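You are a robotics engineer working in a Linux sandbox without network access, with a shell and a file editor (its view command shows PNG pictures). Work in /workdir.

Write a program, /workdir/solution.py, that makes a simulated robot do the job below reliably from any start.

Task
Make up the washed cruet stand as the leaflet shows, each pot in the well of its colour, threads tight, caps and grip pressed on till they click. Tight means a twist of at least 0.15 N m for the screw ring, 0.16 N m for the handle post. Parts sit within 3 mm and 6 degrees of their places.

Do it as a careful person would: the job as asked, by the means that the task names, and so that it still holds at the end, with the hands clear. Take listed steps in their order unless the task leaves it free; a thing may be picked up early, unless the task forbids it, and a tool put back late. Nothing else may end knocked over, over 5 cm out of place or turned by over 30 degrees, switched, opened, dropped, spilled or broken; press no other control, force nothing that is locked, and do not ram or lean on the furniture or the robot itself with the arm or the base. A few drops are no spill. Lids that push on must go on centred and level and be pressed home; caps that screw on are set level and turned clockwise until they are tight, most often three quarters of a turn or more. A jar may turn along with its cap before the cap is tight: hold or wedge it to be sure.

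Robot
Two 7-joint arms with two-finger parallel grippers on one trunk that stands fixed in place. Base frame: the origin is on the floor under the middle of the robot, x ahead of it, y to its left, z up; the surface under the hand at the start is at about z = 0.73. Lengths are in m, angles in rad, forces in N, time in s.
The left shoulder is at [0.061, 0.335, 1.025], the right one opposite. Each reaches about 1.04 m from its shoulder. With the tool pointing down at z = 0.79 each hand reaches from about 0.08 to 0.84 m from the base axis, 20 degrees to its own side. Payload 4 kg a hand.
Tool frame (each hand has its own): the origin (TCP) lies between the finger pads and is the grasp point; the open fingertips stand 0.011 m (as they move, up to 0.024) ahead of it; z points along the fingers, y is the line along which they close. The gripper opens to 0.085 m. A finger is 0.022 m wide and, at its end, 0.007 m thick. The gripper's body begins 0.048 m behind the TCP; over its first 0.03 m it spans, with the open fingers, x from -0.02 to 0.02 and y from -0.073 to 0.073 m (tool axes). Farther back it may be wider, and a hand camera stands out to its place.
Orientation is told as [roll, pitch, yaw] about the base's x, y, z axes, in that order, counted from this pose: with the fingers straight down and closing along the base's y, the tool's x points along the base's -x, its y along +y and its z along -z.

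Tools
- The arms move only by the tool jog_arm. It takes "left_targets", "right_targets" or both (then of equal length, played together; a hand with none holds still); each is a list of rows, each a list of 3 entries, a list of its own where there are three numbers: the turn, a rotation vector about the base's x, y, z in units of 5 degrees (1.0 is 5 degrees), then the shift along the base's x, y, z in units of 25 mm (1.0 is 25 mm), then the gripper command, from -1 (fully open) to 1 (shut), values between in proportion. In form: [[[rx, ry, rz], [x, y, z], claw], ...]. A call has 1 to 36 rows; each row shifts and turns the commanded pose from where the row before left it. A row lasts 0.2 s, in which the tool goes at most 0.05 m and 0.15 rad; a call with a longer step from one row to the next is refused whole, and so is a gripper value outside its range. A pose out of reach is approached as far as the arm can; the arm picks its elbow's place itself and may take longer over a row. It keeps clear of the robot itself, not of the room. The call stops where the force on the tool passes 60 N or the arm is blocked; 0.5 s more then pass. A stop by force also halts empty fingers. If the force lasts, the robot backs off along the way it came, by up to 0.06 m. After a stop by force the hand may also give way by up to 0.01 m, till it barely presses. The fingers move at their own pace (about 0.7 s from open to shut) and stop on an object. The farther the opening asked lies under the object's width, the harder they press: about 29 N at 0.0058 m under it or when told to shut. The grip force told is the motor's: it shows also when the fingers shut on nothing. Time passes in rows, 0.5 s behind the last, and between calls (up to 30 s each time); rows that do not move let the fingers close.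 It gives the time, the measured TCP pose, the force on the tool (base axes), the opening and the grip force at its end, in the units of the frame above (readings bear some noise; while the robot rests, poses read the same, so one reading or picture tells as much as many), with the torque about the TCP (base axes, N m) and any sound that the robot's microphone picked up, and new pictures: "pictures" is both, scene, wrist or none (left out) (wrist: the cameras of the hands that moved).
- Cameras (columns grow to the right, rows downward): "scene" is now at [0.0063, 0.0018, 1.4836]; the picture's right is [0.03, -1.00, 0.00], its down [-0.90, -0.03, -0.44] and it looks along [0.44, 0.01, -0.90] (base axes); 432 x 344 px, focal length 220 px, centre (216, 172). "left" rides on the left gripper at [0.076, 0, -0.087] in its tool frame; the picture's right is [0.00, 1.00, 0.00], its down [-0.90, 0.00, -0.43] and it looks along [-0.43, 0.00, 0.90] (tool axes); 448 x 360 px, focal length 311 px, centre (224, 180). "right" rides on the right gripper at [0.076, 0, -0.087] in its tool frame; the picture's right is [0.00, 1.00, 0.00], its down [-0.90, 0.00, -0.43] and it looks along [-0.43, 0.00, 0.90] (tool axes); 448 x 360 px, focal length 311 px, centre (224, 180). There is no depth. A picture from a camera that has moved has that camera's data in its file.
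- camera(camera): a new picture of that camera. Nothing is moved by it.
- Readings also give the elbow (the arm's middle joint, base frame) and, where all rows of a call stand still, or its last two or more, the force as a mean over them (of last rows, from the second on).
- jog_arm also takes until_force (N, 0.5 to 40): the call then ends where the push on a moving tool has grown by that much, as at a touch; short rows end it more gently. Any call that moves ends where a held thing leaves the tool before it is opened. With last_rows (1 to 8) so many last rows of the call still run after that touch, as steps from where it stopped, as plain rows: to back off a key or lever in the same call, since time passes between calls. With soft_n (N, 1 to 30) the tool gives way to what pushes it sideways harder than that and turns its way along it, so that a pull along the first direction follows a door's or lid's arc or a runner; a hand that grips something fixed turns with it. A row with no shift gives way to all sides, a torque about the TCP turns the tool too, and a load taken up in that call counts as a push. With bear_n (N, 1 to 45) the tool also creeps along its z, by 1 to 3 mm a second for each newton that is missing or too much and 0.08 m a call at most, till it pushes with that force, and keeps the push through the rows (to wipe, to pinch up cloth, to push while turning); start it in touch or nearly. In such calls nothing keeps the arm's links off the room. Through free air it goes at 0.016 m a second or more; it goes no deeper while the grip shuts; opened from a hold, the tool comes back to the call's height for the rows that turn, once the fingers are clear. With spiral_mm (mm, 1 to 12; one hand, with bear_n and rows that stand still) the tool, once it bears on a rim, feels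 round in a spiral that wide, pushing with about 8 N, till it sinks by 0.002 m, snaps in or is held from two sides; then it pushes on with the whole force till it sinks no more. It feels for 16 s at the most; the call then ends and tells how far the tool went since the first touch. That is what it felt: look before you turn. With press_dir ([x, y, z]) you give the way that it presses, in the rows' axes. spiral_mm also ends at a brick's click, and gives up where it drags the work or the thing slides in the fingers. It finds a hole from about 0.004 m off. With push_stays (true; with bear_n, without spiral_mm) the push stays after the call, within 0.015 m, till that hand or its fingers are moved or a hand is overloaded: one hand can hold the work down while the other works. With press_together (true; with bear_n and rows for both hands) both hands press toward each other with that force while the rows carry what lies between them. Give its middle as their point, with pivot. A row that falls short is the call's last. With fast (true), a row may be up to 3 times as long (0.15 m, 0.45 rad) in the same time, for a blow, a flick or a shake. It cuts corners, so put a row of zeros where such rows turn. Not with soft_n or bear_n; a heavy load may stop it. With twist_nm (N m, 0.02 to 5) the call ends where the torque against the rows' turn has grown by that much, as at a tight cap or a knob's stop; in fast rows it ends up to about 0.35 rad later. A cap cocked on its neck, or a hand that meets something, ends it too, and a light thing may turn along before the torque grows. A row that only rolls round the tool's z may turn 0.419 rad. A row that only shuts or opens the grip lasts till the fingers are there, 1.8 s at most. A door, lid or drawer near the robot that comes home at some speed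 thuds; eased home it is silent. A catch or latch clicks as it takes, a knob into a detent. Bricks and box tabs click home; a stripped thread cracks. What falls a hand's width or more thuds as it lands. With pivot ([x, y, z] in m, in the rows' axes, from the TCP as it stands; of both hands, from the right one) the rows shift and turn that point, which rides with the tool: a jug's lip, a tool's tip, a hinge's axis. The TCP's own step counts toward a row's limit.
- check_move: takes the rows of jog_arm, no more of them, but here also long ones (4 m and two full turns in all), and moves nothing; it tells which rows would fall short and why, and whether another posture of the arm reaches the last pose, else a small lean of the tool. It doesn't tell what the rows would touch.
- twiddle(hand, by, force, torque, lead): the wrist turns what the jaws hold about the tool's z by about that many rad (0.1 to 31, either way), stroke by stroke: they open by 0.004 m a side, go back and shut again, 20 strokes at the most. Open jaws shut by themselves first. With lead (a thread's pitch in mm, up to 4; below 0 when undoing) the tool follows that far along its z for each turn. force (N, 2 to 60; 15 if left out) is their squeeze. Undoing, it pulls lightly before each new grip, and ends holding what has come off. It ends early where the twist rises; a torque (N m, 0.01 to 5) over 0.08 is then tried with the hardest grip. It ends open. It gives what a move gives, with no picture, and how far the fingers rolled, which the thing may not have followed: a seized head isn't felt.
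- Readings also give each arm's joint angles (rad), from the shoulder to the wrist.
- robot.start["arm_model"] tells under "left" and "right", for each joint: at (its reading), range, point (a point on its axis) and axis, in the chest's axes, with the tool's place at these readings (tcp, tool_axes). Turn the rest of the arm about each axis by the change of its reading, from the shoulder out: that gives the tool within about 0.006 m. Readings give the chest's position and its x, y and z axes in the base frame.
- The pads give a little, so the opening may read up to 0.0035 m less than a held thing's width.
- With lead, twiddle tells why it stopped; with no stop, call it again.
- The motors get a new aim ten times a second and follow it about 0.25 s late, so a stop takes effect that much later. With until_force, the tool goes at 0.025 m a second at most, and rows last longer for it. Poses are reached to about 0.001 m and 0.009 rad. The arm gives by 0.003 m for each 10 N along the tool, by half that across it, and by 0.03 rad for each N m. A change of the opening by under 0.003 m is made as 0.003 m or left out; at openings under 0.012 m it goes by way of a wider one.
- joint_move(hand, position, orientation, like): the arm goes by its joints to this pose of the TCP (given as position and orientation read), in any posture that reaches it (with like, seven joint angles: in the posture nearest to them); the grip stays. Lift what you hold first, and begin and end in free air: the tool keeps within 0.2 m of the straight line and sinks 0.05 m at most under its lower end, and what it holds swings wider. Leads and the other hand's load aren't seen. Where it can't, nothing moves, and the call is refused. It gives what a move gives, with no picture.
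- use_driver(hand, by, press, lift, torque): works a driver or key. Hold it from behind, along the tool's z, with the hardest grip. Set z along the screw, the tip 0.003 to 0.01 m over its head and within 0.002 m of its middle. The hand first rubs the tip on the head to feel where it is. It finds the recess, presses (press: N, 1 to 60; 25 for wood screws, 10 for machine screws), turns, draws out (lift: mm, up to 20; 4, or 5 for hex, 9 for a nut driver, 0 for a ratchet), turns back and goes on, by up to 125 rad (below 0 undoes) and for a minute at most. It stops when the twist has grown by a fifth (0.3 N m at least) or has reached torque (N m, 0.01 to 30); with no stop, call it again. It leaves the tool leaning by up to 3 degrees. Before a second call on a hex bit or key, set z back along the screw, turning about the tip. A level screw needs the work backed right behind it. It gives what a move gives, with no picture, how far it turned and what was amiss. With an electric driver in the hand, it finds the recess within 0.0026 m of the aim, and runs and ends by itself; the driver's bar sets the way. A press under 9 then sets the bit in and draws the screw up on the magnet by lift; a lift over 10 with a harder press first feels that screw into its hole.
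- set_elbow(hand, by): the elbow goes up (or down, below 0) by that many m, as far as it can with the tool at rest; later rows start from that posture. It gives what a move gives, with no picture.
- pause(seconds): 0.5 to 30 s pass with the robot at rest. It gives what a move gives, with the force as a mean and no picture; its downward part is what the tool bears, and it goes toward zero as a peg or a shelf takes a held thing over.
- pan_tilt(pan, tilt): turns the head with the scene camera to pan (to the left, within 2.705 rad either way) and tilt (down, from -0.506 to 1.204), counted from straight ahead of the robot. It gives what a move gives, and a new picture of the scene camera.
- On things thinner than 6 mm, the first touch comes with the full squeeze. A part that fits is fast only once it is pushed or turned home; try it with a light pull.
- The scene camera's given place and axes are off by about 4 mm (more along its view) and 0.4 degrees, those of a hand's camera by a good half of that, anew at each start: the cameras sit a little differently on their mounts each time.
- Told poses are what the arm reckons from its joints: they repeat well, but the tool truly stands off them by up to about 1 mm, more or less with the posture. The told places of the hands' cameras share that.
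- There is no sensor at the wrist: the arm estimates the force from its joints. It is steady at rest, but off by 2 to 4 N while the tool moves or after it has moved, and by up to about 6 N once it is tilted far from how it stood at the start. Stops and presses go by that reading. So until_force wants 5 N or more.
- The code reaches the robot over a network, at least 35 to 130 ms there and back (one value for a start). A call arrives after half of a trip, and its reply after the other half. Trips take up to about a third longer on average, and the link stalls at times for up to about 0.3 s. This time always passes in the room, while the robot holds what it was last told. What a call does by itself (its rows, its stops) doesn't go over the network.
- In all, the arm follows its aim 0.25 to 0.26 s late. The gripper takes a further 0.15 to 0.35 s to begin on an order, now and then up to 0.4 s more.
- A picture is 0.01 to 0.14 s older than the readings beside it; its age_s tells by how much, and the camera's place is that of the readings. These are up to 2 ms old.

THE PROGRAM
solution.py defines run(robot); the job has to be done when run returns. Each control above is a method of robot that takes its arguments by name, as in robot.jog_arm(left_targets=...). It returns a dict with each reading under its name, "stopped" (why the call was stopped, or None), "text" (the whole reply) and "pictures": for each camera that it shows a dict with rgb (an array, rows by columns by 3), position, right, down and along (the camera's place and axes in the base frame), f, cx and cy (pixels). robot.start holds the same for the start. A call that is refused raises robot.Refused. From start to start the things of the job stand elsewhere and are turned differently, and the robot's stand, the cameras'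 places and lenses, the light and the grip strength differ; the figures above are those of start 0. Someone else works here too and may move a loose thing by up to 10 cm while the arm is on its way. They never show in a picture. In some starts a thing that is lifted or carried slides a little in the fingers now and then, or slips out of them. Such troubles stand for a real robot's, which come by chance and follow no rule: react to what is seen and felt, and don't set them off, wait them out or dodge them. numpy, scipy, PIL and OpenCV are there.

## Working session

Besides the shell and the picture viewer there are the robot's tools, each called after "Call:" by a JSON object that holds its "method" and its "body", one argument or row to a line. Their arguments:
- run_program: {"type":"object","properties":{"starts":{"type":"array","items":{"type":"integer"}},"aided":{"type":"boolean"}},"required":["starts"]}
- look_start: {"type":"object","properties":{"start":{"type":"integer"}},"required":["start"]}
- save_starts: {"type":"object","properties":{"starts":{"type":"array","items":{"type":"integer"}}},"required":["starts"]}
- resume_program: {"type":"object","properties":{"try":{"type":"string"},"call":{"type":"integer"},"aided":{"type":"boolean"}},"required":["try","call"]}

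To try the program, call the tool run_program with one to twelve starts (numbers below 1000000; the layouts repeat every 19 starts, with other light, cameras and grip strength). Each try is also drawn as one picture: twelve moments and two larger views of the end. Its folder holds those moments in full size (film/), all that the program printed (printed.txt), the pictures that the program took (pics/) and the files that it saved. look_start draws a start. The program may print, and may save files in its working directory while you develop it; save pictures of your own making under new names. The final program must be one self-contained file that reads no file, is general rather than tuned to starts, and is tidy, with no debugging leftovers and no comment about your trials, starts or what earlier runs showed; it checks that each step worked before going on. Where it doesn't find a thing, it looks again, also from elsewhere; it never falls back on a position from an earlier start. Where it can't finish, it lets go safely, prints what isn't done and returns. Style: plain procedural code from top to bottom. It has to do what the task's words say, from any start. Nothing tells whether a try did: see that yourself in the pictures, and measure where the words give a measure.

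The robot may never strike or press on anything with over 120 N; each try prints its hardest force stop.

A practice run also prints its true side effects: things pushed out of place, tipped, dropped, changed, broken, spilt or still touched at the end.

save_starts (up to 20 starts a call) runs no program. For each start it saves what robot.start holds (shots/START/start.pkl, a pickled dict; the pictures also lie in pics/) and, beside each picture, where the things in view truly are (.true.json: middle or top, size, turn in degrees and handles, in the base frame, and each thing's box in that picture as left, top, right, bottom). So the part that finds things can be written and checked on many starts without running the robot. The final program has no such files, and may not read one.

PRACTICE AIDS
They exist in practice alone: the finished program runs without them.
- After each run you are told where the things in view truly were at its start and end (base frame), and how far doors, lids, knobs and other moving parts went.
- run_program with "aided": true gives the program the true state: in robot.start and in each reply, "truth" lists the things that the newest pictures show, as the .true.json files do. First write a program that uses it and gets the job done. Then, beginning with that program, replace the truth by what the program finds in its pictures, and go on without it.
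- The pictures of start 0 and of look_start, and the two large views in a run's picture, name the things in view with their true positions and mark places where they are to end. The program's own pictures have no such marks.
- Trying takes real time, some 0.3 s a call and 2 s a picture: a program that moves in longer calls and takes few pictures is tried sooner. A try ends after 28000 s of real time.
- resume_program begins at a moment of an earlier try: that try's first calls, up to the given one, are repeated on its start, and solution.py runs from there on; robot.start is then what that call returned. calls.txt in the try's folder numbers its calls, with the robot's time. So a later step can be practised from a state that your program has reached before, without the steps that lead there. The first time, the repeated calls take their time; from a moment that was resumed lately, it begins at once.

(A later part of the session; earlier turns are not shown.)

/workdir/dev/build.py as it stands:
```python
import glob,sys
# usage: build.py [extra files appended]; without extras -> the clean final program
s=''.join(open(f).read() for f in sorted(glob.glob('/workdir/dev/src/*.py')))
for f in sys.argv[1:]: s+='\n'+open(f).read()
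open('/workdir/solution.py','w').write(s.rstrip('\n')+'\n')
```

```bash
cd /workdir; for s in 131 132 120 114; do echo == $s; grep -v '^   #' runs/034_start$s/out.txt | grep -E "SLIDE|^!!|RESULT.*False" | cut -c1-110 | tr '\n' '|' | sed 's/!! trouble: the/>/g; s/SLIDE /\n/g; s/width //g'; echo; done
```

```text
== 131

steel post 23 mm 14.8 -> 14.8|> post has slid too far down in the fingers|> right hand was stopped: stopped in row 11 (right hand): the held thing left the tool; the comm|> post has been moved|
green cruet 24 mm 46.8 -> 25.6|> cruet has slid too far down in the fingers|> cruet needs another hold|
brown cruet 22 mm 46.1 -> 42.0|> cruet has slid too far down in the fingers|> left hand was stopped: stopped in row 6 (left hand): the held thing left the tool; the command|
blue shaker 11 mm 40.0 -> 40.0|
white shaker 10 mm 39.6 -> 39.6|
red chilli pot 14 mm 51.9 -> 51.9|
yellow toothpick pot 21 mm 34.0 -> 28.8|> toothpick pot has slid too far down in the fingers|
steel liner 6 mm 42.8 -> 42.8|
red dust cap 14 mm 34.0 -> 34.0|> dust cap has slid too far down in the fingers|
red dust cap 16 mm 34.4 -> 34.4|> dust cap has slid too far down in the fingers|
brown grip 13 mm 33.6 -> 33.6|!! the cruet stand is made up|
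== 132

steel post 18 mm 14.7 -> 14.7|> post has slid too far down in the fingers|
green cruet 30 mm 46.7 -> 25.5|> cruet has slid too far down in the fingers|
brown cruet 28 mm 46.5 -> 25.5|> cruet has slid too far down in the fingers|
blue shaker 26 mm 39.5 -> 30.7|> shaker has slid too far down in the fingers|
white shaker 25 mm 39.5 -> 31.5|> shaker has slid too far down in the fingers|
red chilli pot 12 mm 51.5 -> 51.5|
yellow toothpick pot 16 mm 33.5 -> 28.5|> toothpick pot has slid too far down in the fingers|
steel liner 7 mm 42.8 -> 6.5|> liner does not show between the fingers|
red dust cap 17 mm 34.5 -> 34.5|> dust cap needs another hold|
red dust cap 11 mm 34.0 -> 34.0|
brown grip 14 mm 33.5 -> 0.0|> grip does not show between the fingers|!! the cruet stand is made up|
== 120

steel post 25 mm 14.8 -> 14.8|> post has slid too far down in the fingers|
green cruet 8 mm 47.1 -> 47.1|
brown cruet 14 mm 47.7 -> 45.6|> cruet has slid too far down in the fingers|
blue shaker 21 mm 39.5 -> 31.5|> shaker has slid too far down in the fingers|
white shaker 20 mm 39.5 -> 30.8|> shaker has slid too far down in the fingers|
red chilli pot 11 mm 50.7 -> 50.7|
yellow toothpick pot 16 mm 33.3 -> 27.9|> toothpick pot has slid too far down in the fingers|
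steel liner 5 mm 42.8 -> 42.8|> sifter needs another hold|> sifter needs another hold|
red dust cap 17 mm 34.0 -> 34.4|> dust cap has slid too far down in the fingers|
red dust cap 14 mm 33.6 -> 33.6|
brown grip 8 mm 33.6 -> 33.6|!! the cruet stand is made up|
== 114

steel post 24 mm 14.8 -> 14.8|> post has slid too far down in the fingers|
green cruet 10 mm 46.7 -> 46.7|
brown cruet 19 mm 46.7 -> 42.8|> cruet has slid too far down in the fingers|
blue shaker 22 mm 39.9 -> 31.3|> shaker has slid too far down in the fingers|
white shaker 20 mm 39.3 -> 32.0|> shaker has slid too far down in the fingers|
red chilli pot 12 mm 51.7 -> 51.7|
yellow toothpick pot 15 mm 34.0 -> 28.7|> toothpick pot has slid too far down in the fingers|
steel liner 6 mm 42.8 -> 42.8|
red dust cap 16 mm 33.7 -> 33.7|> dust cap has slid too far down in the fingers|
red dust cap 9 mm 34.3 -> 34.3|
brown grip 9 mm 33.7 -> 33.7|!! the cruet stand is made up|
```

```bash
cd /workdir; grep -n -E "follow_tray|first_look|^STEP" runs/034_start131/out.txt | awk '{k=$0; sub(/.*\] \[/,"",k); print}' | cut -c1-130 | head -40
```

```text
6:   #6 14s first_look pan_tilt  {'pan': 0.0, 'tilt': 1.05} 
25: first_look: tray [469.7 39.8] 269.89 est-true [-0.3 -0.2] -0.11 shares [0.55, 0.69, 0.91, 0.71, 0.5, 0.24]
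45:STEP steel post stud
109: follow_tray: True [0.68] [469.9 39.7] 269.85 est-true [-0.1 -0.3] -0.15 
120: follow_tray: True [0.8] [469.1 40.2] 269.93 est-true [-0.9 0.2] -0.07 
123: follow_tray: True [0.8] [469.2 40.1] 269.91 est-true [-0.8 0.1] -0.09 
172: follow_tray: True [0.74] [468.9 39.2] 269.43 est-true [-1.1 0.2] -0.57 
175:STEP green cruet green
192: follow_tray: True [0.06, 0.61] [456.1 -21.3] 252.82 est-true [1.1 -0.3] -0.18 
214: follow_tray: True [0.72] [454.2 -22.1] 252.87 est-true [-0.8 -1.1] -0.13 
217: follow_tray: True [0.74] [454.2 -21.9] 252.58 est-true [-0.8 -0.9] -0.42 
225: follow_tray: True [0.77] [454.4 -21.8] 252.65 est-true [-0.6 -0.8] -0.35 
228:STEP brown cruet brown
289: follow_tray: True [0.71] [455.1 -21.8] 252.69 est-true [0.1 -0.8] -0.31 
292: follow_tray: True [0.74] [455.3 -21.5] 252.72 est-true [0.3 -0.5] -0.28 
300: follow_tray: True [0.72] [455.5 -21.5] 252.70 est-true [0.5 -0.5] -0.30 
303:STEP blue shaker blue
361: follow_tray: True [0.77] [454.1 -22.1] 252.65 est-true [-0.9 -1.1] -0.35 
365: follow_tray: True [0.74] [454.2 -22.0] 252.68 est-true [-0.8 -1.0] -0.32 
373: follow_tray: True [0.76] [454.1 -22.3] 252.63 est-true [-0.9 -1.3] -0.37 
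376:STEP white shaker white
389: follow_tray: True [0.72] [453.8 -22.1] 252.71 est-true [-1.2 -1.1] -0.29 
392: follow_tray: True [0.71] [453.8 -22.1] 252.48 est-true [-1.2 -1.1] -0.52 
400: follow_tray: True [0.71] [453.9 -22.1] 252.64 est-true [-1.1 -1.1] -0.36 
403:STEP red chilli pot red
420: follow_tray: True [0.7] [455.3 -21.6] 252.57 est-true [0.3 -0.6] -0.43 
423: follow_tray: True [0.65] [455.2 -21.1] 252.81 est-true [0.2 -0.1] -0.19 
431: follow_tray: True [0.68] [455.3 -21.5] 252.79 est-true [0.3 -0.5] -0.21 
434:STEP yellow toothpick pot yellow
467: follow_tray: True [0.74] [454.3 -22.3] 252.72 est-true [-0.7 -1.3] -0.28 
471: follow_tray: True [0.61] [453.9 -22.0] 252.65 est-true [-1.1 -1.0] -0.35 
479: follow_tray: True [0.69] [454.0 -22.2] 252.70 est-true [-1.0 -1.2] -0.30 
482:STEP steel liner red
514: follow_tray: True [0.61] [456.1 -21.6] 252.70 est-true [1.1 -0.6] -0.30 
517: follow_tray: True [0.66] [456.1 -21.8] 252.66 est-true [1.1 -0.8] -0.34 
525: follow_tray: True [0.64] [456.2 -21.7] 252.65 est-true [1.2 -0.7] -0.35 
528:STEP steel pourer green
538: follow_tray: True [0.69] [455.9 -21.3] 252.68 est-true [0.9 -0.3] -0.32 
541: follow_tray: True [0.67] [456.0 -21.4] 252.70 est-true [1.0 -0.4] -0.30 
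549: follow_tray: True [0.68] [455.7 -21.4] 252.69 est-true [0.7 -0.4] -0.31 
```

```bash
cd /workdir; sed -n 170,193p runs/034_start131/out.txt | cut -c1-200; ls runs | tail -5
```

```text
   #121 442s view_of joint_move r n0 p[0.5435 0.0687 0.9885] o[-0.002 -0.002 -2.443] F[-0.8 -1.3 -0.8] M[0.13 -0.2 -0.04] w85.3 q[0.7 0.8 0.0 0.8 -0.0 1.5 0.0]  
   #122 443s view_of  r n2 p[0.5437 0.0689 0.948] o[-0.002 -0.002 -2.443] F[0.2 0.3 -0.7] M[-0.12 -0.07 -0.05] w85.3 q[0.7 0.8 0.0 0.9 -0.0 1.4 0.0] {'pictures': 'wrist'} 
 follow_tray: True [0.74] [468.9 39.2] 269.43 est-true [-1.1 0.2] -0.57 
 shows_seated: True 0.62 tilt 0.0 
RESULT steel post True 383s #24
STEP green cruet green
 choose_hold: green cruet [588.1 355.9 737.8] sh 0.67 sc 4.3 tilt 0.0/0.0 est-true [1.1 -0.1 -0.2] yaw 34.0 left cost 0.4 polar None tool 0 
   #123 448s park  r n18 p[0.3292 -0.6201 1.0296] o[-0.002 -0.005 2.349] F[-0.2 0.9 0.5] M[-0.22 -0.1 -0.04] w85.3 q[-0.3 0.3 0.6 1.7 -0.2 1.3 0.2]  
   #124 452s pick_up  l n11 p[0.587 0.357 0.9478] o[-0.002 0.0 2.62] F[-1.2 0.1 0.5] M[0.12 -0.07 -0.22] w62.4 q[0.0 0.6 0.1 1.4 -0.1 1.2 0.6] {'pictures': 'wrist'} 
 settle: green cruet [587.7 356.0 737.6] sh 0.59 sc 4.1 tilt 0.0/0.0 est-true [0.7 -0.0 -0.4] yaw 34.0 
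   #125 456s come_down  l n5 p[0.5873 0.3552 0.8708] o[0.002 -0.004 2.62] F[1.2 -1.0 -0.4] M[0.31 0.36 -0.07] w62.4 q[-0.0 0.7 0.1 1.5 -0.1 1.0 0.6] {'pictures': 'wrist'} 
 settle: green cruet [587.5 356.0 738.1] sh 0.53 sc 3.4 tilt 0.0/0.0 est-true [0.5 0.0 0.1] yaw 34.0 
   #126 462s pick_up  l n14 p[0.5873 0.3555 0.8019] o[0.002 -0.005 2.62] F[-0.8 -0.2 2.4] M[0.13 0.04 -0.11] w62.4 q[-0.0 0.8 0.1 1.5 -0.1 0.8 0.6] {'until_force': 8} 
   #127 464s pick_up  l n1 p[0.5874 0.3562 0.8033] o[0.0 -0.004 2.621] F[-1.1 -0.2 4.4] M[0.17 0.12 -0.13] w46.8 q[-0.0 0.8 0.1 1.5 -0.1 0.8 0.6]  
   #128 466s pick_up  l n4 p[0.5874 0.3559 0.827] o[-0.001 -0.003 2.621] F[-0.2 1.0 0.3] M[0.03 0.21 0.02] w60.1 q[-0.0 0.7 0.1 1.5 -0.1 0.9 0.6]  
   #129 467s pick_up  l n1 p[0.5884 0.3553 0.8343] o[-0.002 0.0 2.622] F[-2.0 -1.6 12.3] M[0.21 0.36 -0.01] w25.6 q[-0.0 0.7 0.1 1.5 -0.1 0.9 0.6]  
SLIDE green cruet 24 mm width 46.8 -> 25.6
   #130 471s line_up  l n15 p[0.5073 -0.0465 0.9835] o[0.002 -0.003 2.615] F[-2.1 -0.4 1.0] M[0.12 -0.13 -0.16] w25.2 q[0.7 0.7 0.0 1.0 -0.0 1.4 -0.2] {'pictures': 'wrist'} 
   #131 472s line_up  l n2 p[0.5078 -0.0458 1.0221] o[0.0 -0.005 2.615] F[1.2 -4.0 -2.6] M[0.74 0.27 0.02] w25.2 q[0.7 0.7 0.0 0.9 -0.0 1.5 -0.2]  
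   #132 473s line_up joint_move l n0 p[0.5079 -0.0457 1.0305] o[0.0 -0.005 2.615] F[1.7 -1.5 -0.4] M[0.39 0.39 -0.15] w25.2 q[0.7 0.7 -0.0 0.9 0.0 1.6 -0.2]  
   #133 474s line_up  l n2 p[0.508 -0.0459 0.99] o[0.0 -0.005 2.615] F[0.0 -0.5 -0.5] M[0.24 0.16 -0.11] w25.2 q[0.7 0.7 -0.0 1.0 0.0 1.4 -0.2] {'pictures': 'wrist'} 
 fit_in_hand: False [0.19, 0.16, 0.31, 0.16, 0.2] cruet grip [0.4 -0.0 65.2] ax 0.2 tilt 0.1/13.0 est-true [-5.9 2.0 34.8] yaw 33.0 
 follow_tray: True [0.06, 0.61] [456.1 -21.3] 252.82 est-true [1.1 -0.3] -0.18 
   #134 477s line_up  l n5 p[0.4689 -0.1141 0.9898] o[0.002 -0.007 2.272] F[-0.9 -0.2 -0.8] M[0.08 0.12 -0.02] w25.2 q[0.8 0.8 -0.1 0.9 0.1 1.5 0.0] {'pictures': 'wrist'} 
033_start158
034_start114
034_start120
034_start131
034_start132
```

```bash
cd /workdir; python3 dev/build.py; wc -l solution.py; awk 'length>100' solution.py | head; sed -n 1,330p solution.py
```

```text
1938 solution.py
"""Makes up the cruet stand as its leaflet shows, finding every part with the cameras."""
from functools import lru_cache
from itertools import product

import cv2
import numpy as np
from scipy.spatial.transform import Rotation

# ---------------------------------------------------------------------------------------------
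# The kit. Every part is round: it is given by its profile, (radius, height) in mm.
# ---------------------------------------------------------------------------------------------

PROFILES = {
    'post': [(0, 0), (14.5, 0), (14.5, 18), (7.5, 18), (7.5, 135), (4, 135), (4, 147), (0, 147)],
    'cruet': [(0, 0), (23.5, 0), (24, 2), (24, 54), (23.3, 59), (21.6, 64), (18.8, 68.5),
              (13, 74), (13, 90), (9, 90), (9, 60), (0, 60)],
    'shaker': [(0, 0), (19.5, 0), (20, 2), (20, 45.5), (19, 48.5), (16, 51), (16, 66), (12.1, 66),
               (12.1, 3), (0, 3)],
    'chilli pot': [(0, 0), (25.8, 0), (25.8, 44), (23, 44), (23, 3), (0, 3)],
    'toothpick pot': [(0, 0), (16.5, 0), (17, 1.5), (17, 49.2), (16.5, 50), (14.4, 50), (14.4, 60),
                      (11.6, 60), (11.6, 3), (0, 3)],
    'liner': [(0, 0), (21.6, 0), (21.6, 52), (19, 52), (19, 3), (0, 3)],
    'pourer': [(0, 0), (8.3, 0), (8.3, 9), (13, 9), (13, 16.2), (12.5, 17), (4.5, 17), (2.9, 31.3),
               (0, 31.3)],
    'sifter': [(0, 0), (12, 0), (12, 7), (15.5, 7), (15.5, 15), (0, 15)],
    'ring': [(11.2, 17), (17, 17), (17, 0), (20.5, 0), (20.5, 19.2), (11.2, 19.2), (11.2, 17)],
    'dust cap': [(0, 35), (14, 35), (14, 0), (17, 0), (17, 35.8), (15.5, 38), (0, 38)],
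    'grip': [(0, 0), (10.7, 0), (10.7, 12), (17, 18.5), (17, 31), (11, 37), (0, 37)],
    'lid': [(0, 0), (18, 0), (18, 7.5), (24, 7.5), (24, 9.5), (22, 12.2), (6, 12.2), (6, 16.5),
            (8, 21), (8, 27), (6.5, 28), (0, 28)],
    'cap': [(0, 12), (15.5, 12), (15.5, 0), (18.6, 0), (18.6, 12.9), (16.6, 15), (0, 15)],
}
WELLS = {'brown': 24, 'green': 24, 'white': 20, 'blue': 20, 'yellow': 17, 'red': 26}
PROFILES.update({spot: [(r + 4.4, 16), (r + 4.4, 30), (r + 2.6, 30), (r + 0.8, 26.5), (r + 0.8, 18),
                        (0, 18)] for spot, r in WELLS.items()},
                stud=[(3, 16), (3, 34), (0, 34)])
HEIGHT = {shape: max(z for _, z in p) / 1000 for shape, p in PROFILES.items()}
RADIUS = {shape: max(r for r, _ in p) / 1000 for shape, p in PROFILES.items()}

# How a standing part is held: the fingertips' height over its foot, and its width there (m).
GRASP = {
    'post': (0.105, 0.015), 'cruet': (0.044, 0.048), 'shaker': (0.032, 0.040),
    'chilli pot': (0.026, 0.052), 'toothpick pot': (0.032, 0.034), 'liner': (0.0425, 0.044),
    'pourer': (0.010, 0.026), 'sifter': (0.008, 0.031), 'ring': (0.005, 0.041),
    'dust cap': (0.016, 0.034), 'grip': (0.015, 0.034), 'lid': (0.016, 0.016),
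    'cap': (0.004, 0.0365),
}

# Parts that look much alike from both ends: the radius of a circle that shows at one end alone
# (m), and which end that is (1 for the top, -1 for the foot).
END_MARKS = {
    'liner': (0.019, 1), 'chilli pot': (0.023, 1), 'toothpick pot': (0.0116, 1),
    'dust cap': (0.014, -1), 'cap': (0.0155, -1), 'sifter': (0.012, -1), 'ring': (0.017, -1),
}

# The tray in its own frame (m): x along it, y toward the row of the stud, z up from its foot.
TRAY_HALF = np.array([0.145, 0.080])
TRAY_TOP, WELL_RIM, STUD_TOP = 0.016, 0.030, 0.034
SPOTS = {'stud': (0.0, 0.040), 'brown': (-0.085, 0.040), 'green': (0.085, 0.040),
         'white': (-0.108, -0.040), 'blue': (-0.038, -0.040), 'yellow': (0.030, -0.040),
         'red': (0.104, -0.040)}

TABLE_Z, BOARD_Z = 0.730, 0.738
BOARD_HALF = np.array([0.175, 0.460])
TABLE_HALF, TABLE_MIDDLE = np.array([0.435, 0.710]), np.array([0.245, 0, 0])  # from the board's
# The leaflet's face, from the middle of its lower edge: half its width, how far it leans back.
LEAFLET_HALF, LEAFLET_LEAN, LEAFLET_HEIGHT = 0.210, 0.145, 0.265

# Colours against the board's: mean and spread of log red/green, blue/green and brightness.
COLOURS = {
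    'red': ((0.95, 0.13, -0.90), (0.30, 0.15, 0.50)),
    'yellow': ((0.11, -0.72, -0.50), (0.08, 0.22, 0.40)),
    'green': ((-0.40, -0.12, -0.75), (0.09, 0.12, 0.40)),
    'blue': ((-0.35, 0.64, -0.95), (0.10, 0.13, 0.35)),
    'brown': ((0.22, -0.02, -1.10), (0.09, 0.11, 0.35)),
    'black': ((-0.08, 0.18, -1.20), (0.08, 0.13, 0.35)),
    'white': ((-0.08, 0.16, -0.20), (0.08, 0.12, 0.30)),
    'steel': ((-0.09, 0.17, -0.35), (0.09, 0.15, 0.50)),
}

# The leaflet's steps in their order: shape, colour, spot on the tray, and the height of the
# part's foot over the board once it is home.
STEPS = [
    ('post', 'steel', 'stud', 0.018),
    ('cruet', 'green', 'green', 0.018), ('cruet', 'brown', 'brown', 0.018),
    ('shaker', 'blue', 'blue', 0.018), ('shaker', 'white', 'white', 0.018),
    ('chilli pot', 'red', 'red', 0.018), ('toothpick pot', 'yellow', 'yellow', 0.018),
    ('liner', 'steel', 'red', 0.023),
    ('pourer', 'steel', 'green', 0.098), ('pourer', 'steel', 'brown', 0.098),
    ('sifter', 'steel', 'blue', 0.077), ('sifter', 'steel', 'white', 0.077),
    ('ring', 'black', 'blue', 0.075), ('ring', 'black', 'white', 0.075),
    ('dust cap', 'red', 'green', 0.098), ('dust cap', 'red', 'brown', 0.098),
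    ('grip', 'brown', 'stud', 0.153), ('lid', 'red', 'red', 0.068),
    ('cap', 'yellow', 'yellow', 0.068),
]


# ---------------------------------------------------------------------------------------------
# Geometry and the arms' kinematics
# ---------------------------------------------------------------------------------------------

HANDS = ('left', 'right')
UP = np.array([0.0, 0.0, 1.0])
TOOL_DOWN = np.diag([-1.0, 1.0, -1.0])
LENS = np.array([0.076, 0.0, -0.087])
LENS_ALONG = np.array([-0.4308, 0.0, 0.9024])
FULL_OPEN = 0.085
GIVE = 0.0006  # how much deeper than the tool its aim lies, for each newton that it presses with


class Trouble(Exception):
    """A step did not go as it should."""


class Thing:
    """A plain record."""

    def __init__(self, **fields):
        vars(self).update(fields)


def copy_of(thing, **changes):
    return Thing(**{**vars(thing), **changes})


def distance(a, b):
    return np.linalg.norm(a - b)


def unit(v):
    return v / (np.linalg.norm(v, axis=-1, keepdims=True) + 1e-12)


def wrap(angle):
    return (angle + np.pi) % (2 * np.pi) - np.pi


def angle_between(a, b):
    return np.arccos(np.clip(a @ b, -1, 1))


def turn_z(angle):
    c, s = np.cos(angle), np.sin(angle)
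    return np.array([[c, -s, 0], [s, c, 0], [0, 0, 1]])


def turn_y(angle):
    c, s = np.cos(angle), np.sin(angle)
    return np.array([[c, 0, s], [0, 1, 0], [-s, 0, c]])


def turn(vector):
    return Rotation.from_rotvec(vector).as_matrix()


def turn_vector(R):
    return Rotation.from_matrix(R).as_rotvec()


def turn_onto(a, b):
    """The least turn that takes direction a to direction b."""
    return turn(unit(np.cross(a, b)) * angle_between(a, b))


def tool_axes(yaw, lean=0.0):
    """Axes of a tool that points down; a lean above 0 raises its camera."""
    return turn_z(yaw) @ turn_y(lean) @ TOOL_DOWN


def read_arm(model, chest):
    """Shoulder, link lengths and joint senses, from the arm's model turned to its zero posture."""
    R, t, points, axes = np.eye(3), np.zeros(3), [], []
    for axis, point, at in zip(model['axis'], model['point'], model['at']):
        axes.append(R @ unit(np.array(axis)))
        points.append(R @ point + t)
        Q = turn(-at * axes[-1])
        R, t = Q @ R, Q @ (t - points[-1]) + points[-1]
    heights = [points[1][2], points[3][2], points[5][2], (R @ model['tcp'] + t)[2]]
    return Thing(shoulder=points[1] + chest, links=np.diff(heights),
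                 senses=np.sign(np.sum(axes, axis=1)), limits=np.array(model['range'])[:, 1])


def posture(arm, p, R, swivel=0.0):
    """Joint angles for a tool pose with the elbow up (or swung aside), or None."""
    upper, fore, hand = arm.links
    wrist = p - hand * R[:, 2] - arm.shoulder
    cos_elbow = (wrist @ wrist - upper ** 2 - fore ** 2) / (2 * upper * fore)
    if abs(cos_elbow) > 0.999:
        return None
    elbow = np.arccos(cos_elbow)
    line = unit(wrist)
    above = unit(UP - line * line[2])
    rise = np.arctan2(fore * np.sin(elbow), upper + fore * cos_elbow)
    e = line * np.cos(rise) + np.sin(rise) * (above * np.cos(swivel)
                                              + np.cross(line, above) * np.sin(swivel))
    q1, q2 = np.arctan2(e[1], e[0]), np.arccos(np.clip(e[2], -1, 1))
    if e[:2] @ wrist[:2] < 0:
        q1, q2 = wrap(q1 + np.pi), -q2
    A = turn_z(q1) @ turn_y(q2)
    f = A.T @ (wrist - upper * e)
    q3 = np.arctan2(f[1], f[0])
    M = (A @ turn_z(q3) @ turn_y(elbow)).T @ R @ turn_z(np.pi)
    q5, q6 = np.arctan2(M[1, 2], M[0, 2]), np.arccos(np.clip(M[2, 2], -1, 1))
    q7 = np.arctan2(M[2, 1], -M[2, 0])
    if abs(q5) > np.pi / 2:
        q5, q6, q7 = wrap(q5 + np.pi), -q6, wrap(q7 + np.pi)
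    return np.array([q1, q2, q3, elbow, q5, q6, q7]) * arm.senses


def strain(arm, p, R):
    """How awkward a pose is for an arm: 0 is at ease, inf is out of its reach."""
    q, wrist = posture(arm, p, R), p - arm.links[2] * R[:, 2]
    if q is None or distance(wrist[:2], arm.shoulder[:2] * [1, -1]) < 0.2:
        return np.inf
    spare = arm.limits - np.abs(q)
    if spare[3] < 0.03 or q[3] < 0.3 or min(spare[1], spare[5]) < 0.1 or spare[6] < 0.3:
        return np.inf
    margins = np.array([spare[3], q[3], spare[5], abs(q[5]), spare[6]]) / [0.45, 0.7, 0.3, 0.5, 1.0]
    return np.maximum(0, 1 - margins) @ [2, 1, 1, 2, 1] + 0.5 * abs(q[4])


def bearing(arm, p):
    """The direction from an arm's shoulder to a point, seen from above."""
    return np.arctan2(p[1] - arm.shoulder[1], p[0] - arm.shoulder[0])


def within_reach(arm, p, R):
    """The point itself, or the nearest one on its level that the arm can stretch to."""
    wrist = p - arm.links[2] * R[:, 2] - arm.shoulder
    most = np.sqrt(max(0.0, (0.99 * arm.links[:2].sum()) ** 2 - wrist[2] ** 2))
    return p - np.r_[unit(wrist[:2]) * max(0.0, np.hypot(*wrist[:2]) - most), 0]


# ---------------------------------------------------------------------------------------------
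# Room for the hand
# ---------------------------------------------------------------------------------------------

def tip_reach(opening):
    """How far the fingertips stand ahead of the TCP."""
    return np.sqrt(0.0572 ** 2 - (opening / 2 - 0.0062) ** 2) - 0.0334


@lru_cache(maxsize=None)
def hand_points(opening_mm):
    """Points on the skin of the fingers, the gripper, the camera and the wrist (tool frame)."""
    half, tip = opening_mm / 2, 1000 * tip_reach(opening_mm / 1000)
    edge = np.array([(half, tip, 11), (half + 7, tip, 11), (half + 14, tip - 8, 11),
                     (half + 15, tip - 36, 11), (half + 28, tip - 41, 17),
                     (half + 33, tip - 50, 19), (63 + half / 4, -68 - half / 2, 19),
                     (38, -100, 20)])
    points = []
    for a, b in zip(edge, edge[1:]):
        for y, z, x in np.linspace(a, b, int(np.hypot(*(b - a)[:2]) / 8) + 2)[:-1]:
            points += [(sx * x, sy * y, z) for sx in (-1, -0.5, 0, 0.5, 1) for sy in (-1, 1)]
    points += [(x, y, z) for x in (-20, 0, 20) for y in range(-36, 37, 12) for z in (-46, -68, -90)]
    points += [(x, 0, -44) for x in range(-20, 21, 5)]
    points += [(r * np.cos(a), r * np.sin(a), z) for a in np.arange(16) * np.pi / 8
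               for r, z in ((38, -102), (38, -125), (39, -150), (41, -180), (45, -215),
                            (48, -250), (50, -290), (50, -330))]
    points += [(x, y, z) for y in (-20, -7, 7, 20)
               for x, z in ((65, -95), (77, -89), (88, -85), (93, -96), (98, -107), (76, -116),
                            (52, -110), (-55, -87), (-55, -107), (-55, -127))]
    return np.array(points) / 1000


@lru_cache(maxsize=None)
def drums(shape):
    """A part's bulk as a stack of (radius, bottom, top)."""
    p = np.array(PROFILES[shape]) / 1000
    return [(max(a[0], b[0]), a[1], b[1]) for a, b in zip(p, p[1:]) if b[1] > a[1]]


def gap(outward):
    """Distance to a convex body, from how far a point lies outside each pair of its faces."""
    outward = np.array(outward)
    return np.linalg.norm(np.maximum(outward, 0), axis=0) + np.minimum(outward.max(axis=0), 0)


def part_gap(part, points):
    d = points - part.foot
    along = d @ part.axis
    across = np.linalg.norm(d - along[:, None] * part.axis, axis=1)
    return np.min([gap([across - r, np.maximum(lo - along, along - hi)])
                   for r, lo, hi in drums(part.shape)], axis=0)


def slab_gap(slab, half, top, points):
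    """Distance to a block that stands on the table, given its place and yaw."""
    local = np.abs((points - slab.foot) @ turn_z(slab.yaw))[:, :2] - half
    return gap([local[:, 0], local[:, 1], points[:, 2] - top])


def leaflet_gap(leaflet, points):
    """The leaflet leans back from its lower edge; the space behind it is kept free."""
    local = (points - leaflet.foot) @ turn_z(leaflet.yaw)
    before = local @ unit(np.array([-LEAFLET_HEIGHT, 0, LEAFLET_LEAN]))
    return gap([before, np.abs(local[:, 1]) - LEAFLET_HALF, local[:, 2] - LEAFLET_HEIGHT])


def ground_gap(job, points):
    return np.minimum(points[:, 2] - TABLE_Z, slab_gap(job.board, BOARD_HALF, BOARD_Z, points))


def on_tray(tray, spot, height=0.0):
    return tray.foot + turn_z(tray.yaw) @ np.array([*SPOTS[spot], height])


def wells_of(tray):
    return [Thing(shape=spot, foot=on_tray(tray, spot), axis=UP) for spot in SPOTS]


def located(job, but=()):
    """The parts whose places on the table or the tray are known."""
    return [part for part in job.parts if part.foot is not None and part not in but]


def room(job, points, but=()):
    """The least distance from the points to the tray, the leaflet and the parts."""
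    least = min(slab_gap(job.tray, TRAY_HALF, BOARD_Z + TRAY_TOP, points).min(),
                leaflet_gap(job.leaflet, points).min() - 0.012)
    for part in located(job, but) + wells_of(job.tray):
        near = points[((points - part.foot) ** 2).sum(axis=1) < (HEIGHT[part.shape] + 0.06) ** 2]
        if len(near):
            least = min(least, part_gap(part, near).min())
    return least


def hand_at(p, R, opening):
    return p + hand_points(int(round(opening * 1000))) @ R.T
```

```bash
cd /workdir; sed -n 330,620p solution.py
```

```text
def part_points(shape, foot, axis):
    """Points on a part's skin."""
    ring = np.array([(np.cos(a), np.sin(a), 0) for a in np.arange(12) * np.pi / 6])
    local = [r * ring + z * UP for r, lo, hi in drums(shape)
             for z in np.linspace(lo, hi, int((hi - lo) / 0.015) + 2)]
    return foot + np.vstack(local) @ turn_onto(UP, unit(axis + [1e-6, 0, 0])).T


def skin(part):
    return part_points(part.shape, part.foot, part.axis)


# ---------------------------------------------------------------------------------------------
# Moving. A way is a list of tool poses, a row apart; a number in it sets the fingers' opening.
# ---------------------------------------------------------------------------------------------

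def ask(job, tool, **arguments):
    reply = getattr(job.robot, tool)(**arguments)
    if 'left_position' in reply:
        job.now = reply
    job.snapped |= 'snap' in reply['text']
    return reply


def pose(job, hand):
    """The measured pose of a tool."""
    R = Rotation.from_euler('xyz', job.now[hand + '_orientation']).as_matrix() @ TOOL_DOWN
    return np.array(job.now[hand + '_position']), R


def opening_of(job, hand):
    return job.now[hand + '_gripper_width']


def straight(start, p, R=None, step=0.043):
    """The straight way from one pose to another."""
    shift = p - start[0]
    spin = np.zeros(3) if R is None else turn_vector(R @ start[1].T)
    n = int(max(1, np.ceil(np.linalg.norm(shift) / step), np.ceil(np.linalg.norm(spin) / 0.14)))
    return [(start[0] + shift * k / n, turn(spin * k / n) @ start[1]) for k in range(1, n + 1)]


def swung(start, centre, angle, step=0.14):
    """The way on which a pose swings about the upright through a point."""
    n = int(abs(angle) / step) + 1
    return [(centre + turn_z(a) @ (start[0] - centre), turn_z(a) @ start[1])
            for a in angle * np.arange(1, n + 1) / n]


def follow_aim(job, hand, goal, reply, force):
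    """Keeps the program's idea of the commanded pose in step with the robot's."""
    p, R = pose(job, hand)
    off, spin = p - goal[0], turn_vector(R @ goal[1].T)
    if hand + ' hand out of reach' in reply['text'] or np.linalg.norm(spin) > 0.03:
        job.aim[hand] = (p - GIVE * force * UP, R)
    elif force or reply['stopped']:
        job.aim[hand] = (np.r_[goal[0][:2] if np.hypot(*off[:2]) < 0.002 else p[:2],
                               p[2] - GIVE * force], goal[1])
    else:
        job.aim[hand] = (p - 0.8 * np.clip(off, -0.0005, 0.0005), turn(0.2 * spin) @ goal[1])


def jog(job, hand, way, **options):
    """Takes a tool along a way; ends at the first stop."""
    while True:
        batch, way = way[:36], way[36:]
        rows, (p0, R0) = [], job.aim[hand]
        for item in batch:
            if np.isscalar(item):
                job.claw[hand], item = min(item, FULL_OPEN), (p0, R0)
            p, R = within_reach(job.arms[hand], *item), item[1]
            rows.append([(turn_vector(R @ R0.T) / np.radians(5)).tolist(),
                         ((p - p0) / 0.025).tolist(), float(1 - 2 * job.claw[hand] / FULL_OPEN)])
            p0, R0 = p, R
        wanted = {k: v for k, v in options.items() if k != 'pictures' or not way}
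        reply = ask(job, 'jog_arm', **{hand + '_targets': rows}, **wanted)
        follow_aim(job, hand, (p0, R0), reply, options.get('bear_n', 0))
        if reply['stopped'] or not way:
            return reply
        if not np.isscalar(way[0]):
            way = straight(job.aim[hand], *way[0], step=0.048) + way[1:]


def move(job, hand, way, look=False):
    """Goes a way that should be free; gives the hand's view from its end if that is asked for."""
    reply = jog(job, hand, way + way[-1:] * bool(look), pictures='wrist' if look else 'none')
    if reply['stopped']:
        raise Trouble('the %s hand was stopped: %s' % (hand, reply['stopped']))
    if look:
        view = make_view(reply['pictures'][hand], hand, opening_of(job, hand))
        remount(view, job.mounts[hand])
        return view


def joint_go(job, hand, p, R):
    """Goes by the joints to a pose, into the posture with the elbow up; by rows if that fails."""
    try:
        reply = ask(job, 'joint_move', hand=hand, position=p.tolist(),
                    orientation=Rotation.from_matrix(R @ TOOL_DOWN).as_euler('xyz').tolist(),
                    like=posture(job.arms[hand], p, R).tolist())
    except job.robot.Refused:
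        move(job, hand, sweep(job, hand, job.aim[hand], (p, R)))
        return
    job.aim[hand] = pose(job, hand) if reply['stopped'] else (p, R)
    if reply['stopped']:
        raise Trouble('the %s hand was stopped: %s' % (hand, reply['stopped']))


def cruising(job, hand, p, R):
    """The pose over p in which the hand and its load pass over everything on the board. A tool
    that leans is set straighter where the arm could not hold it so at that height."""
    tops = [skin(part)[:, 2].max() for part in located(job)] + [BOARD_Z + HEIGHT['post']]
    arm, points, load, poses = job.arms[hand], hand_points(30), job.held[hand], []
    if load is not None:
        points = np.vstack([points, part_points(load.shape, load.grip_foot, load.grip_axis)])
    for share in np.linspace(0, 1, 6) if R[2, 2] > -0.999 else [0.0]:
        axes = turn(share * turn_vector(turn_onto(R[:, 2], -UP))) @ R
        high = np.array([p[0], p[1], max(p[2], max(tops) + 0.022 - (points @ axes[2]).min())])
        top = within_reach(arm, high + 0.04 * UP, axes)
        bend = abs(posture(arm, top, axes)[5]) + 0.12 - arm.limits[5]
        poses.append((share + 20 * distance(top[:2], high[:2]) + 50 * max(0.0, bend), high, axes))
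    return min(poses, key=lambda found: found[0])[1:]


def way_up(job, hand):
    return straight(job.aim[hand], *cruising(job, hand, *job.aim[hand]))


def arrived(job, hand, p, R):
    here, axes = pose(job, hand)
    return distance(here, p) < 0.004 and np.linalg.norm(turn_vector(axes @ R.T)) < 0.05


def sweep(job, hand, start, goal):
    """The way from start to goal that turns the way round which the wrist's last joint allows."""
    arm = job.arms[hand]
    total = goal[1] @ start[1].T
    yaw = np.arctan2(total[1, 0] - total[0, 1], total[0, 0] + total[1, 1])
    bearings = [bearing(arm, p - arm.links[2] * R[:, 2]) for p, R in (start, goal)]
    last = job.now[hand + '_joint angles'][6] * arm.senses[6]
    yaw += 2 * np.pi * np.round((last - yaw + wrap(bearings[1] - bearings[0])) / (2 * np.pi))
    rest, shift = turn_vector(turn_z(-yaw) @ total), goal[0] - start[0]
    n = int(max(1, np.ceil(np.linalg.norm(shift) / 0.043),
                np.ceil((abs(yaw) + np.linalg.norm(rest)) / 0.145)))
    return [(start[0] + shift * t, turn_z(yaw * t) @ turn(rest * t) @ start[1])
            for t in np.arange(1, n + 1) / n]


def travel(job, hand, p, R, look=False):
    """Up, over everything, and to the cruising height over a point."""
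    arm, way, (p, R) = job.arms[hand], way_up(job, hand), cruising(job, hand, p, R)
    if max(way[-1][1][2, 2], R[2, 2]) < -0.9:
        view = move(job, hand, way + sweep(job, hand, way[-1], (p, R)), look)
        goal = within_reach(arm, p, R)
        drift = np.abs(posture(arm, goal, R) - job.now[hand + '_joint angles']).max()
        if arrived(job, hand, goal, R) and drift < 0.7:
            return view
        way = [job.aim[hand]]
    move(job, hand, way + straight(way[-1], way[-1][0] + 0.04 * UP))
    joint_go(job, hand, within_reach(arm, p + 0.04 * UP, R), R)
    return move(job, hand, straight(job.aim[hand], p, R), look)


def come_down(job, hand, p, R, look=False):
    """Goes straight to a pose that has to be reached for the work to go on."""
    view = move(job, hand, straight(job.aim[hand], p, R) + [(p, R)] * 2, look)
    if not arrived(job, hand, within_reach(job.arms[hand], p, R), R):
        raise Trouble('the %s hand fell short' % hand)
    return view


def parking_place(job, hand):
    """Out at a hand's own side, clear of the other hand and of the head's view."""
    return np.array([0.33, np.sign(job.arms[hand].shoulder[1]) * 0.62, 1.03])


def is_parked(job, hand):
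    return distance(job.aim[hand][0], parking_place(job, hand)) < 0.02


def park(job, hand):
    if not is_parked(job, hand):
        arm, p = job.arms[hand], parking_place(job, hand)
        last = job.now[hand + '_joint angles'][6] * arm.senses[6]
        travel(job, hand, p, tool_axes(bearing(arm, p) + np.pi - np.clip(last, -1.5, 1.5)))


def other_hand(hand):
    return HANDS[1 - HANDS.index(hand)]


# ---------------------------------------------------------------------------------------------
# Laying models on pictures. A model's edges are arrays (points, tangents, weights).
# ---------------------------------------------------------------------------------------------

def make_view(picture, camera, opening=None):
    """Prepares a picture: the direction and strength of its edges, and where the fingers are."""
    image = cv2.GaussianBlur(picture['rgb'].astype(np.float32), (0, 0), 0.9)
    gx, gy = cv2.Sobel(image, -1, 1, 0) / 8, cv2.Sobel(image, -1, 0, 1) / 8
    xx, yy, xy = (gx * gx).sum(axis=2), (gy * gy).sum(axis=2), (gx * gy).sum(axis=2)
    free = np.zeros(xx.shape, np.float32)
    free[2:-2, 2:-2] = 1
    centre = np.array([picture['cx'], picture['cy']]) - 0.5
    if opening is not None:
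        axes = np.array([(0, 1, 0), (-LENS_ALONG[2], 0, LENS_ALONG[0]), LENS_ALONG])
        for block in finger_blocks(opening):
            q = (block - LENS) @ axes.T
            blot(free, centre + picture['f'] * q[:, :2] / q[:, 2:], 3)
    energy = xx + yy + 12 + 3 * np.median((xx + yy)[free > 0])
    field = np.dstack([(xx - yy) / energy, 2 * xy / energy, np.ones_like(free)]) * free[..., None]
    told = np.array(picture['position']), np.array([picture[k] for k in ('right', 'down', 'along')])
    angle, pixels = np.arctan2(2 * xy, xx - yy) / 2, np.dstack(np.indices(xx.shape)[::-1])
    across = np.dstack([np.cos(angle), np.sin(angle)])
    crest = (energy > sample(energy, pixels + across)) & (energy >= sample(energy, pixels - across))
    lines = np.dstack([3.4 * field[..., :2] * crest[..., None], free])
    return Thing(camera=camera, image=image, field=field, free=free, told=told,
                 soft=cv2.GaussianBlur(lines, (0, 0), 1.4), eye=told[0], axes=told[1],
                 f=picture['f'], centre=centre, board=None)


def finger_blocks(opening):
    """Corners of the blocks that the fingers fill in their camera's picture (tool frame)."""
    half, tip = opening / 2, tip_reach(opening)
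    pad = [(x, half + y, tip - z) for x in (-0.011, 0.011)
           for y, z in ((0, 0), (0.0075, 0), (0.014, 0.009), (0.015, 0.04), (0, 0.038))]
    link = [(x, half + y, tip - z) for x in (-0.018, 0.018)
            for y, z in ((0.002, 0.04), (0.012, 0.03), (0.035, 0.042), (0.05, 0.065),
                         (-0.002 - half / 4, 0.07))]
    return [np.array(block) * [1, side, 1] for block in (pad, link) for side in (1, -1)]


def blot(mask, pixels, margin):
    """Clears the hull of some pixels, and a margin round it."""
    hull = cv2.convexHull(np.round(np.clip(pixels, -5000, 5000)).astype(np.int32))
    cv2.fillConvexPoly(mask, hull, 0)
    cv2.polylines(mask, [hull], True, 0, 2 * margin)


def remount(view, mount):
    """Corrects a view by its camera's shift and turn on the mount (in the camera's axes)."""
    view.eye = view.told[0] + mount[:3] @ view.told[1]
    view.axes = turn(mount[3:]).T @ view.told[1]


def project(view, points):
    q = (points - view.eye) @ view.axes.T
    return view.centre + view.f * q[..., :2] / np.maximum(q[..., 2:], 0.01)


def sample(image, pixels):
    """An image's values at an array of pixels; 0 outside it."""
    shape = pixels.shape[:-1] + image.shape[2:]
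    if not pixels.size:
        return np.zeros(shape)
    rows = pixels.astype(np.float32).reshape(len(pixels), -1, 2)
    return cv2.remap(image, rows, None, cv2.INTER_LINEAR).reshape(shape)


@lru_cache(maxsize=None)
def solid(shape):
    """A profile filled in at 4 pixels to the mm, a little shrunk."""
    filled = np.zeros((700, 160), np.uint8)
    cv2.fillPoly(filled, [np.round(np.array(PROFILES[shape]) * 4).astype(np.int32) + [0, 8]], 1)
    return cv2.erode(filled, np.ones((3, 3)), borderType=cv2.BORDER_REPLICATE)


@lru_cache(maxsize=None)
def outline(shape, polar, away):
    """A shape's edges in its own frame, as seen from an eye in its x-z plane."""
    profile = np.array(PROFILES[shape], float)
    eye = 1000 * (HEIGHT[shape] / 2 * UP + away * turn_y(polar) @ UP)
    sides = np.diff(profile, axis=0)
    lengths, sides = np.hypot(*sides.T), unit(sides)
    marks = []
    for (r, z), before, after in zip(profile[1:], sides, sides[1:]):
        a = np.linspace(0, 2 * np.pi, max(8, int(np.pi * r)), endpoint=False)
        faces = [dz * (eye[0] * np.cos(a) - r) - dr * (eye[2] - z) > 0
                 for dr, dz in (before, after)]
        rim = (faces[0] != faces[1]) & (before[0] * after[1] > before[1] * after[0])
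        crease = faces[0] & faces[1] & (before @ after < 0.8)
        marks += [(r, z, t, -np.sin(t), np.cos(t), 0, w)
                  for t, w in zip(a, rim + 0.6 * crease) if w > 0]
    for (r, z), (dr, dz), length in zip(profile, sides, lengths):
        if dz > 0.05 and abs(dz * r + dr * (eye[2] - z)) < dz * eye[0]:
            a = np.arccos((dz * r + dr * (eye[2] - z)) / (dz * eye[0]))
            marks += [(r + dr * s, z + dz * s, t, dr * np.cos(t), dr * np.sin(t), dz, 1)
                      for t in (a, -a) for s in np.arange(1, length, 2)]
    marks = np.array(marks)
    r, z, a = marks[:, :3].T
```

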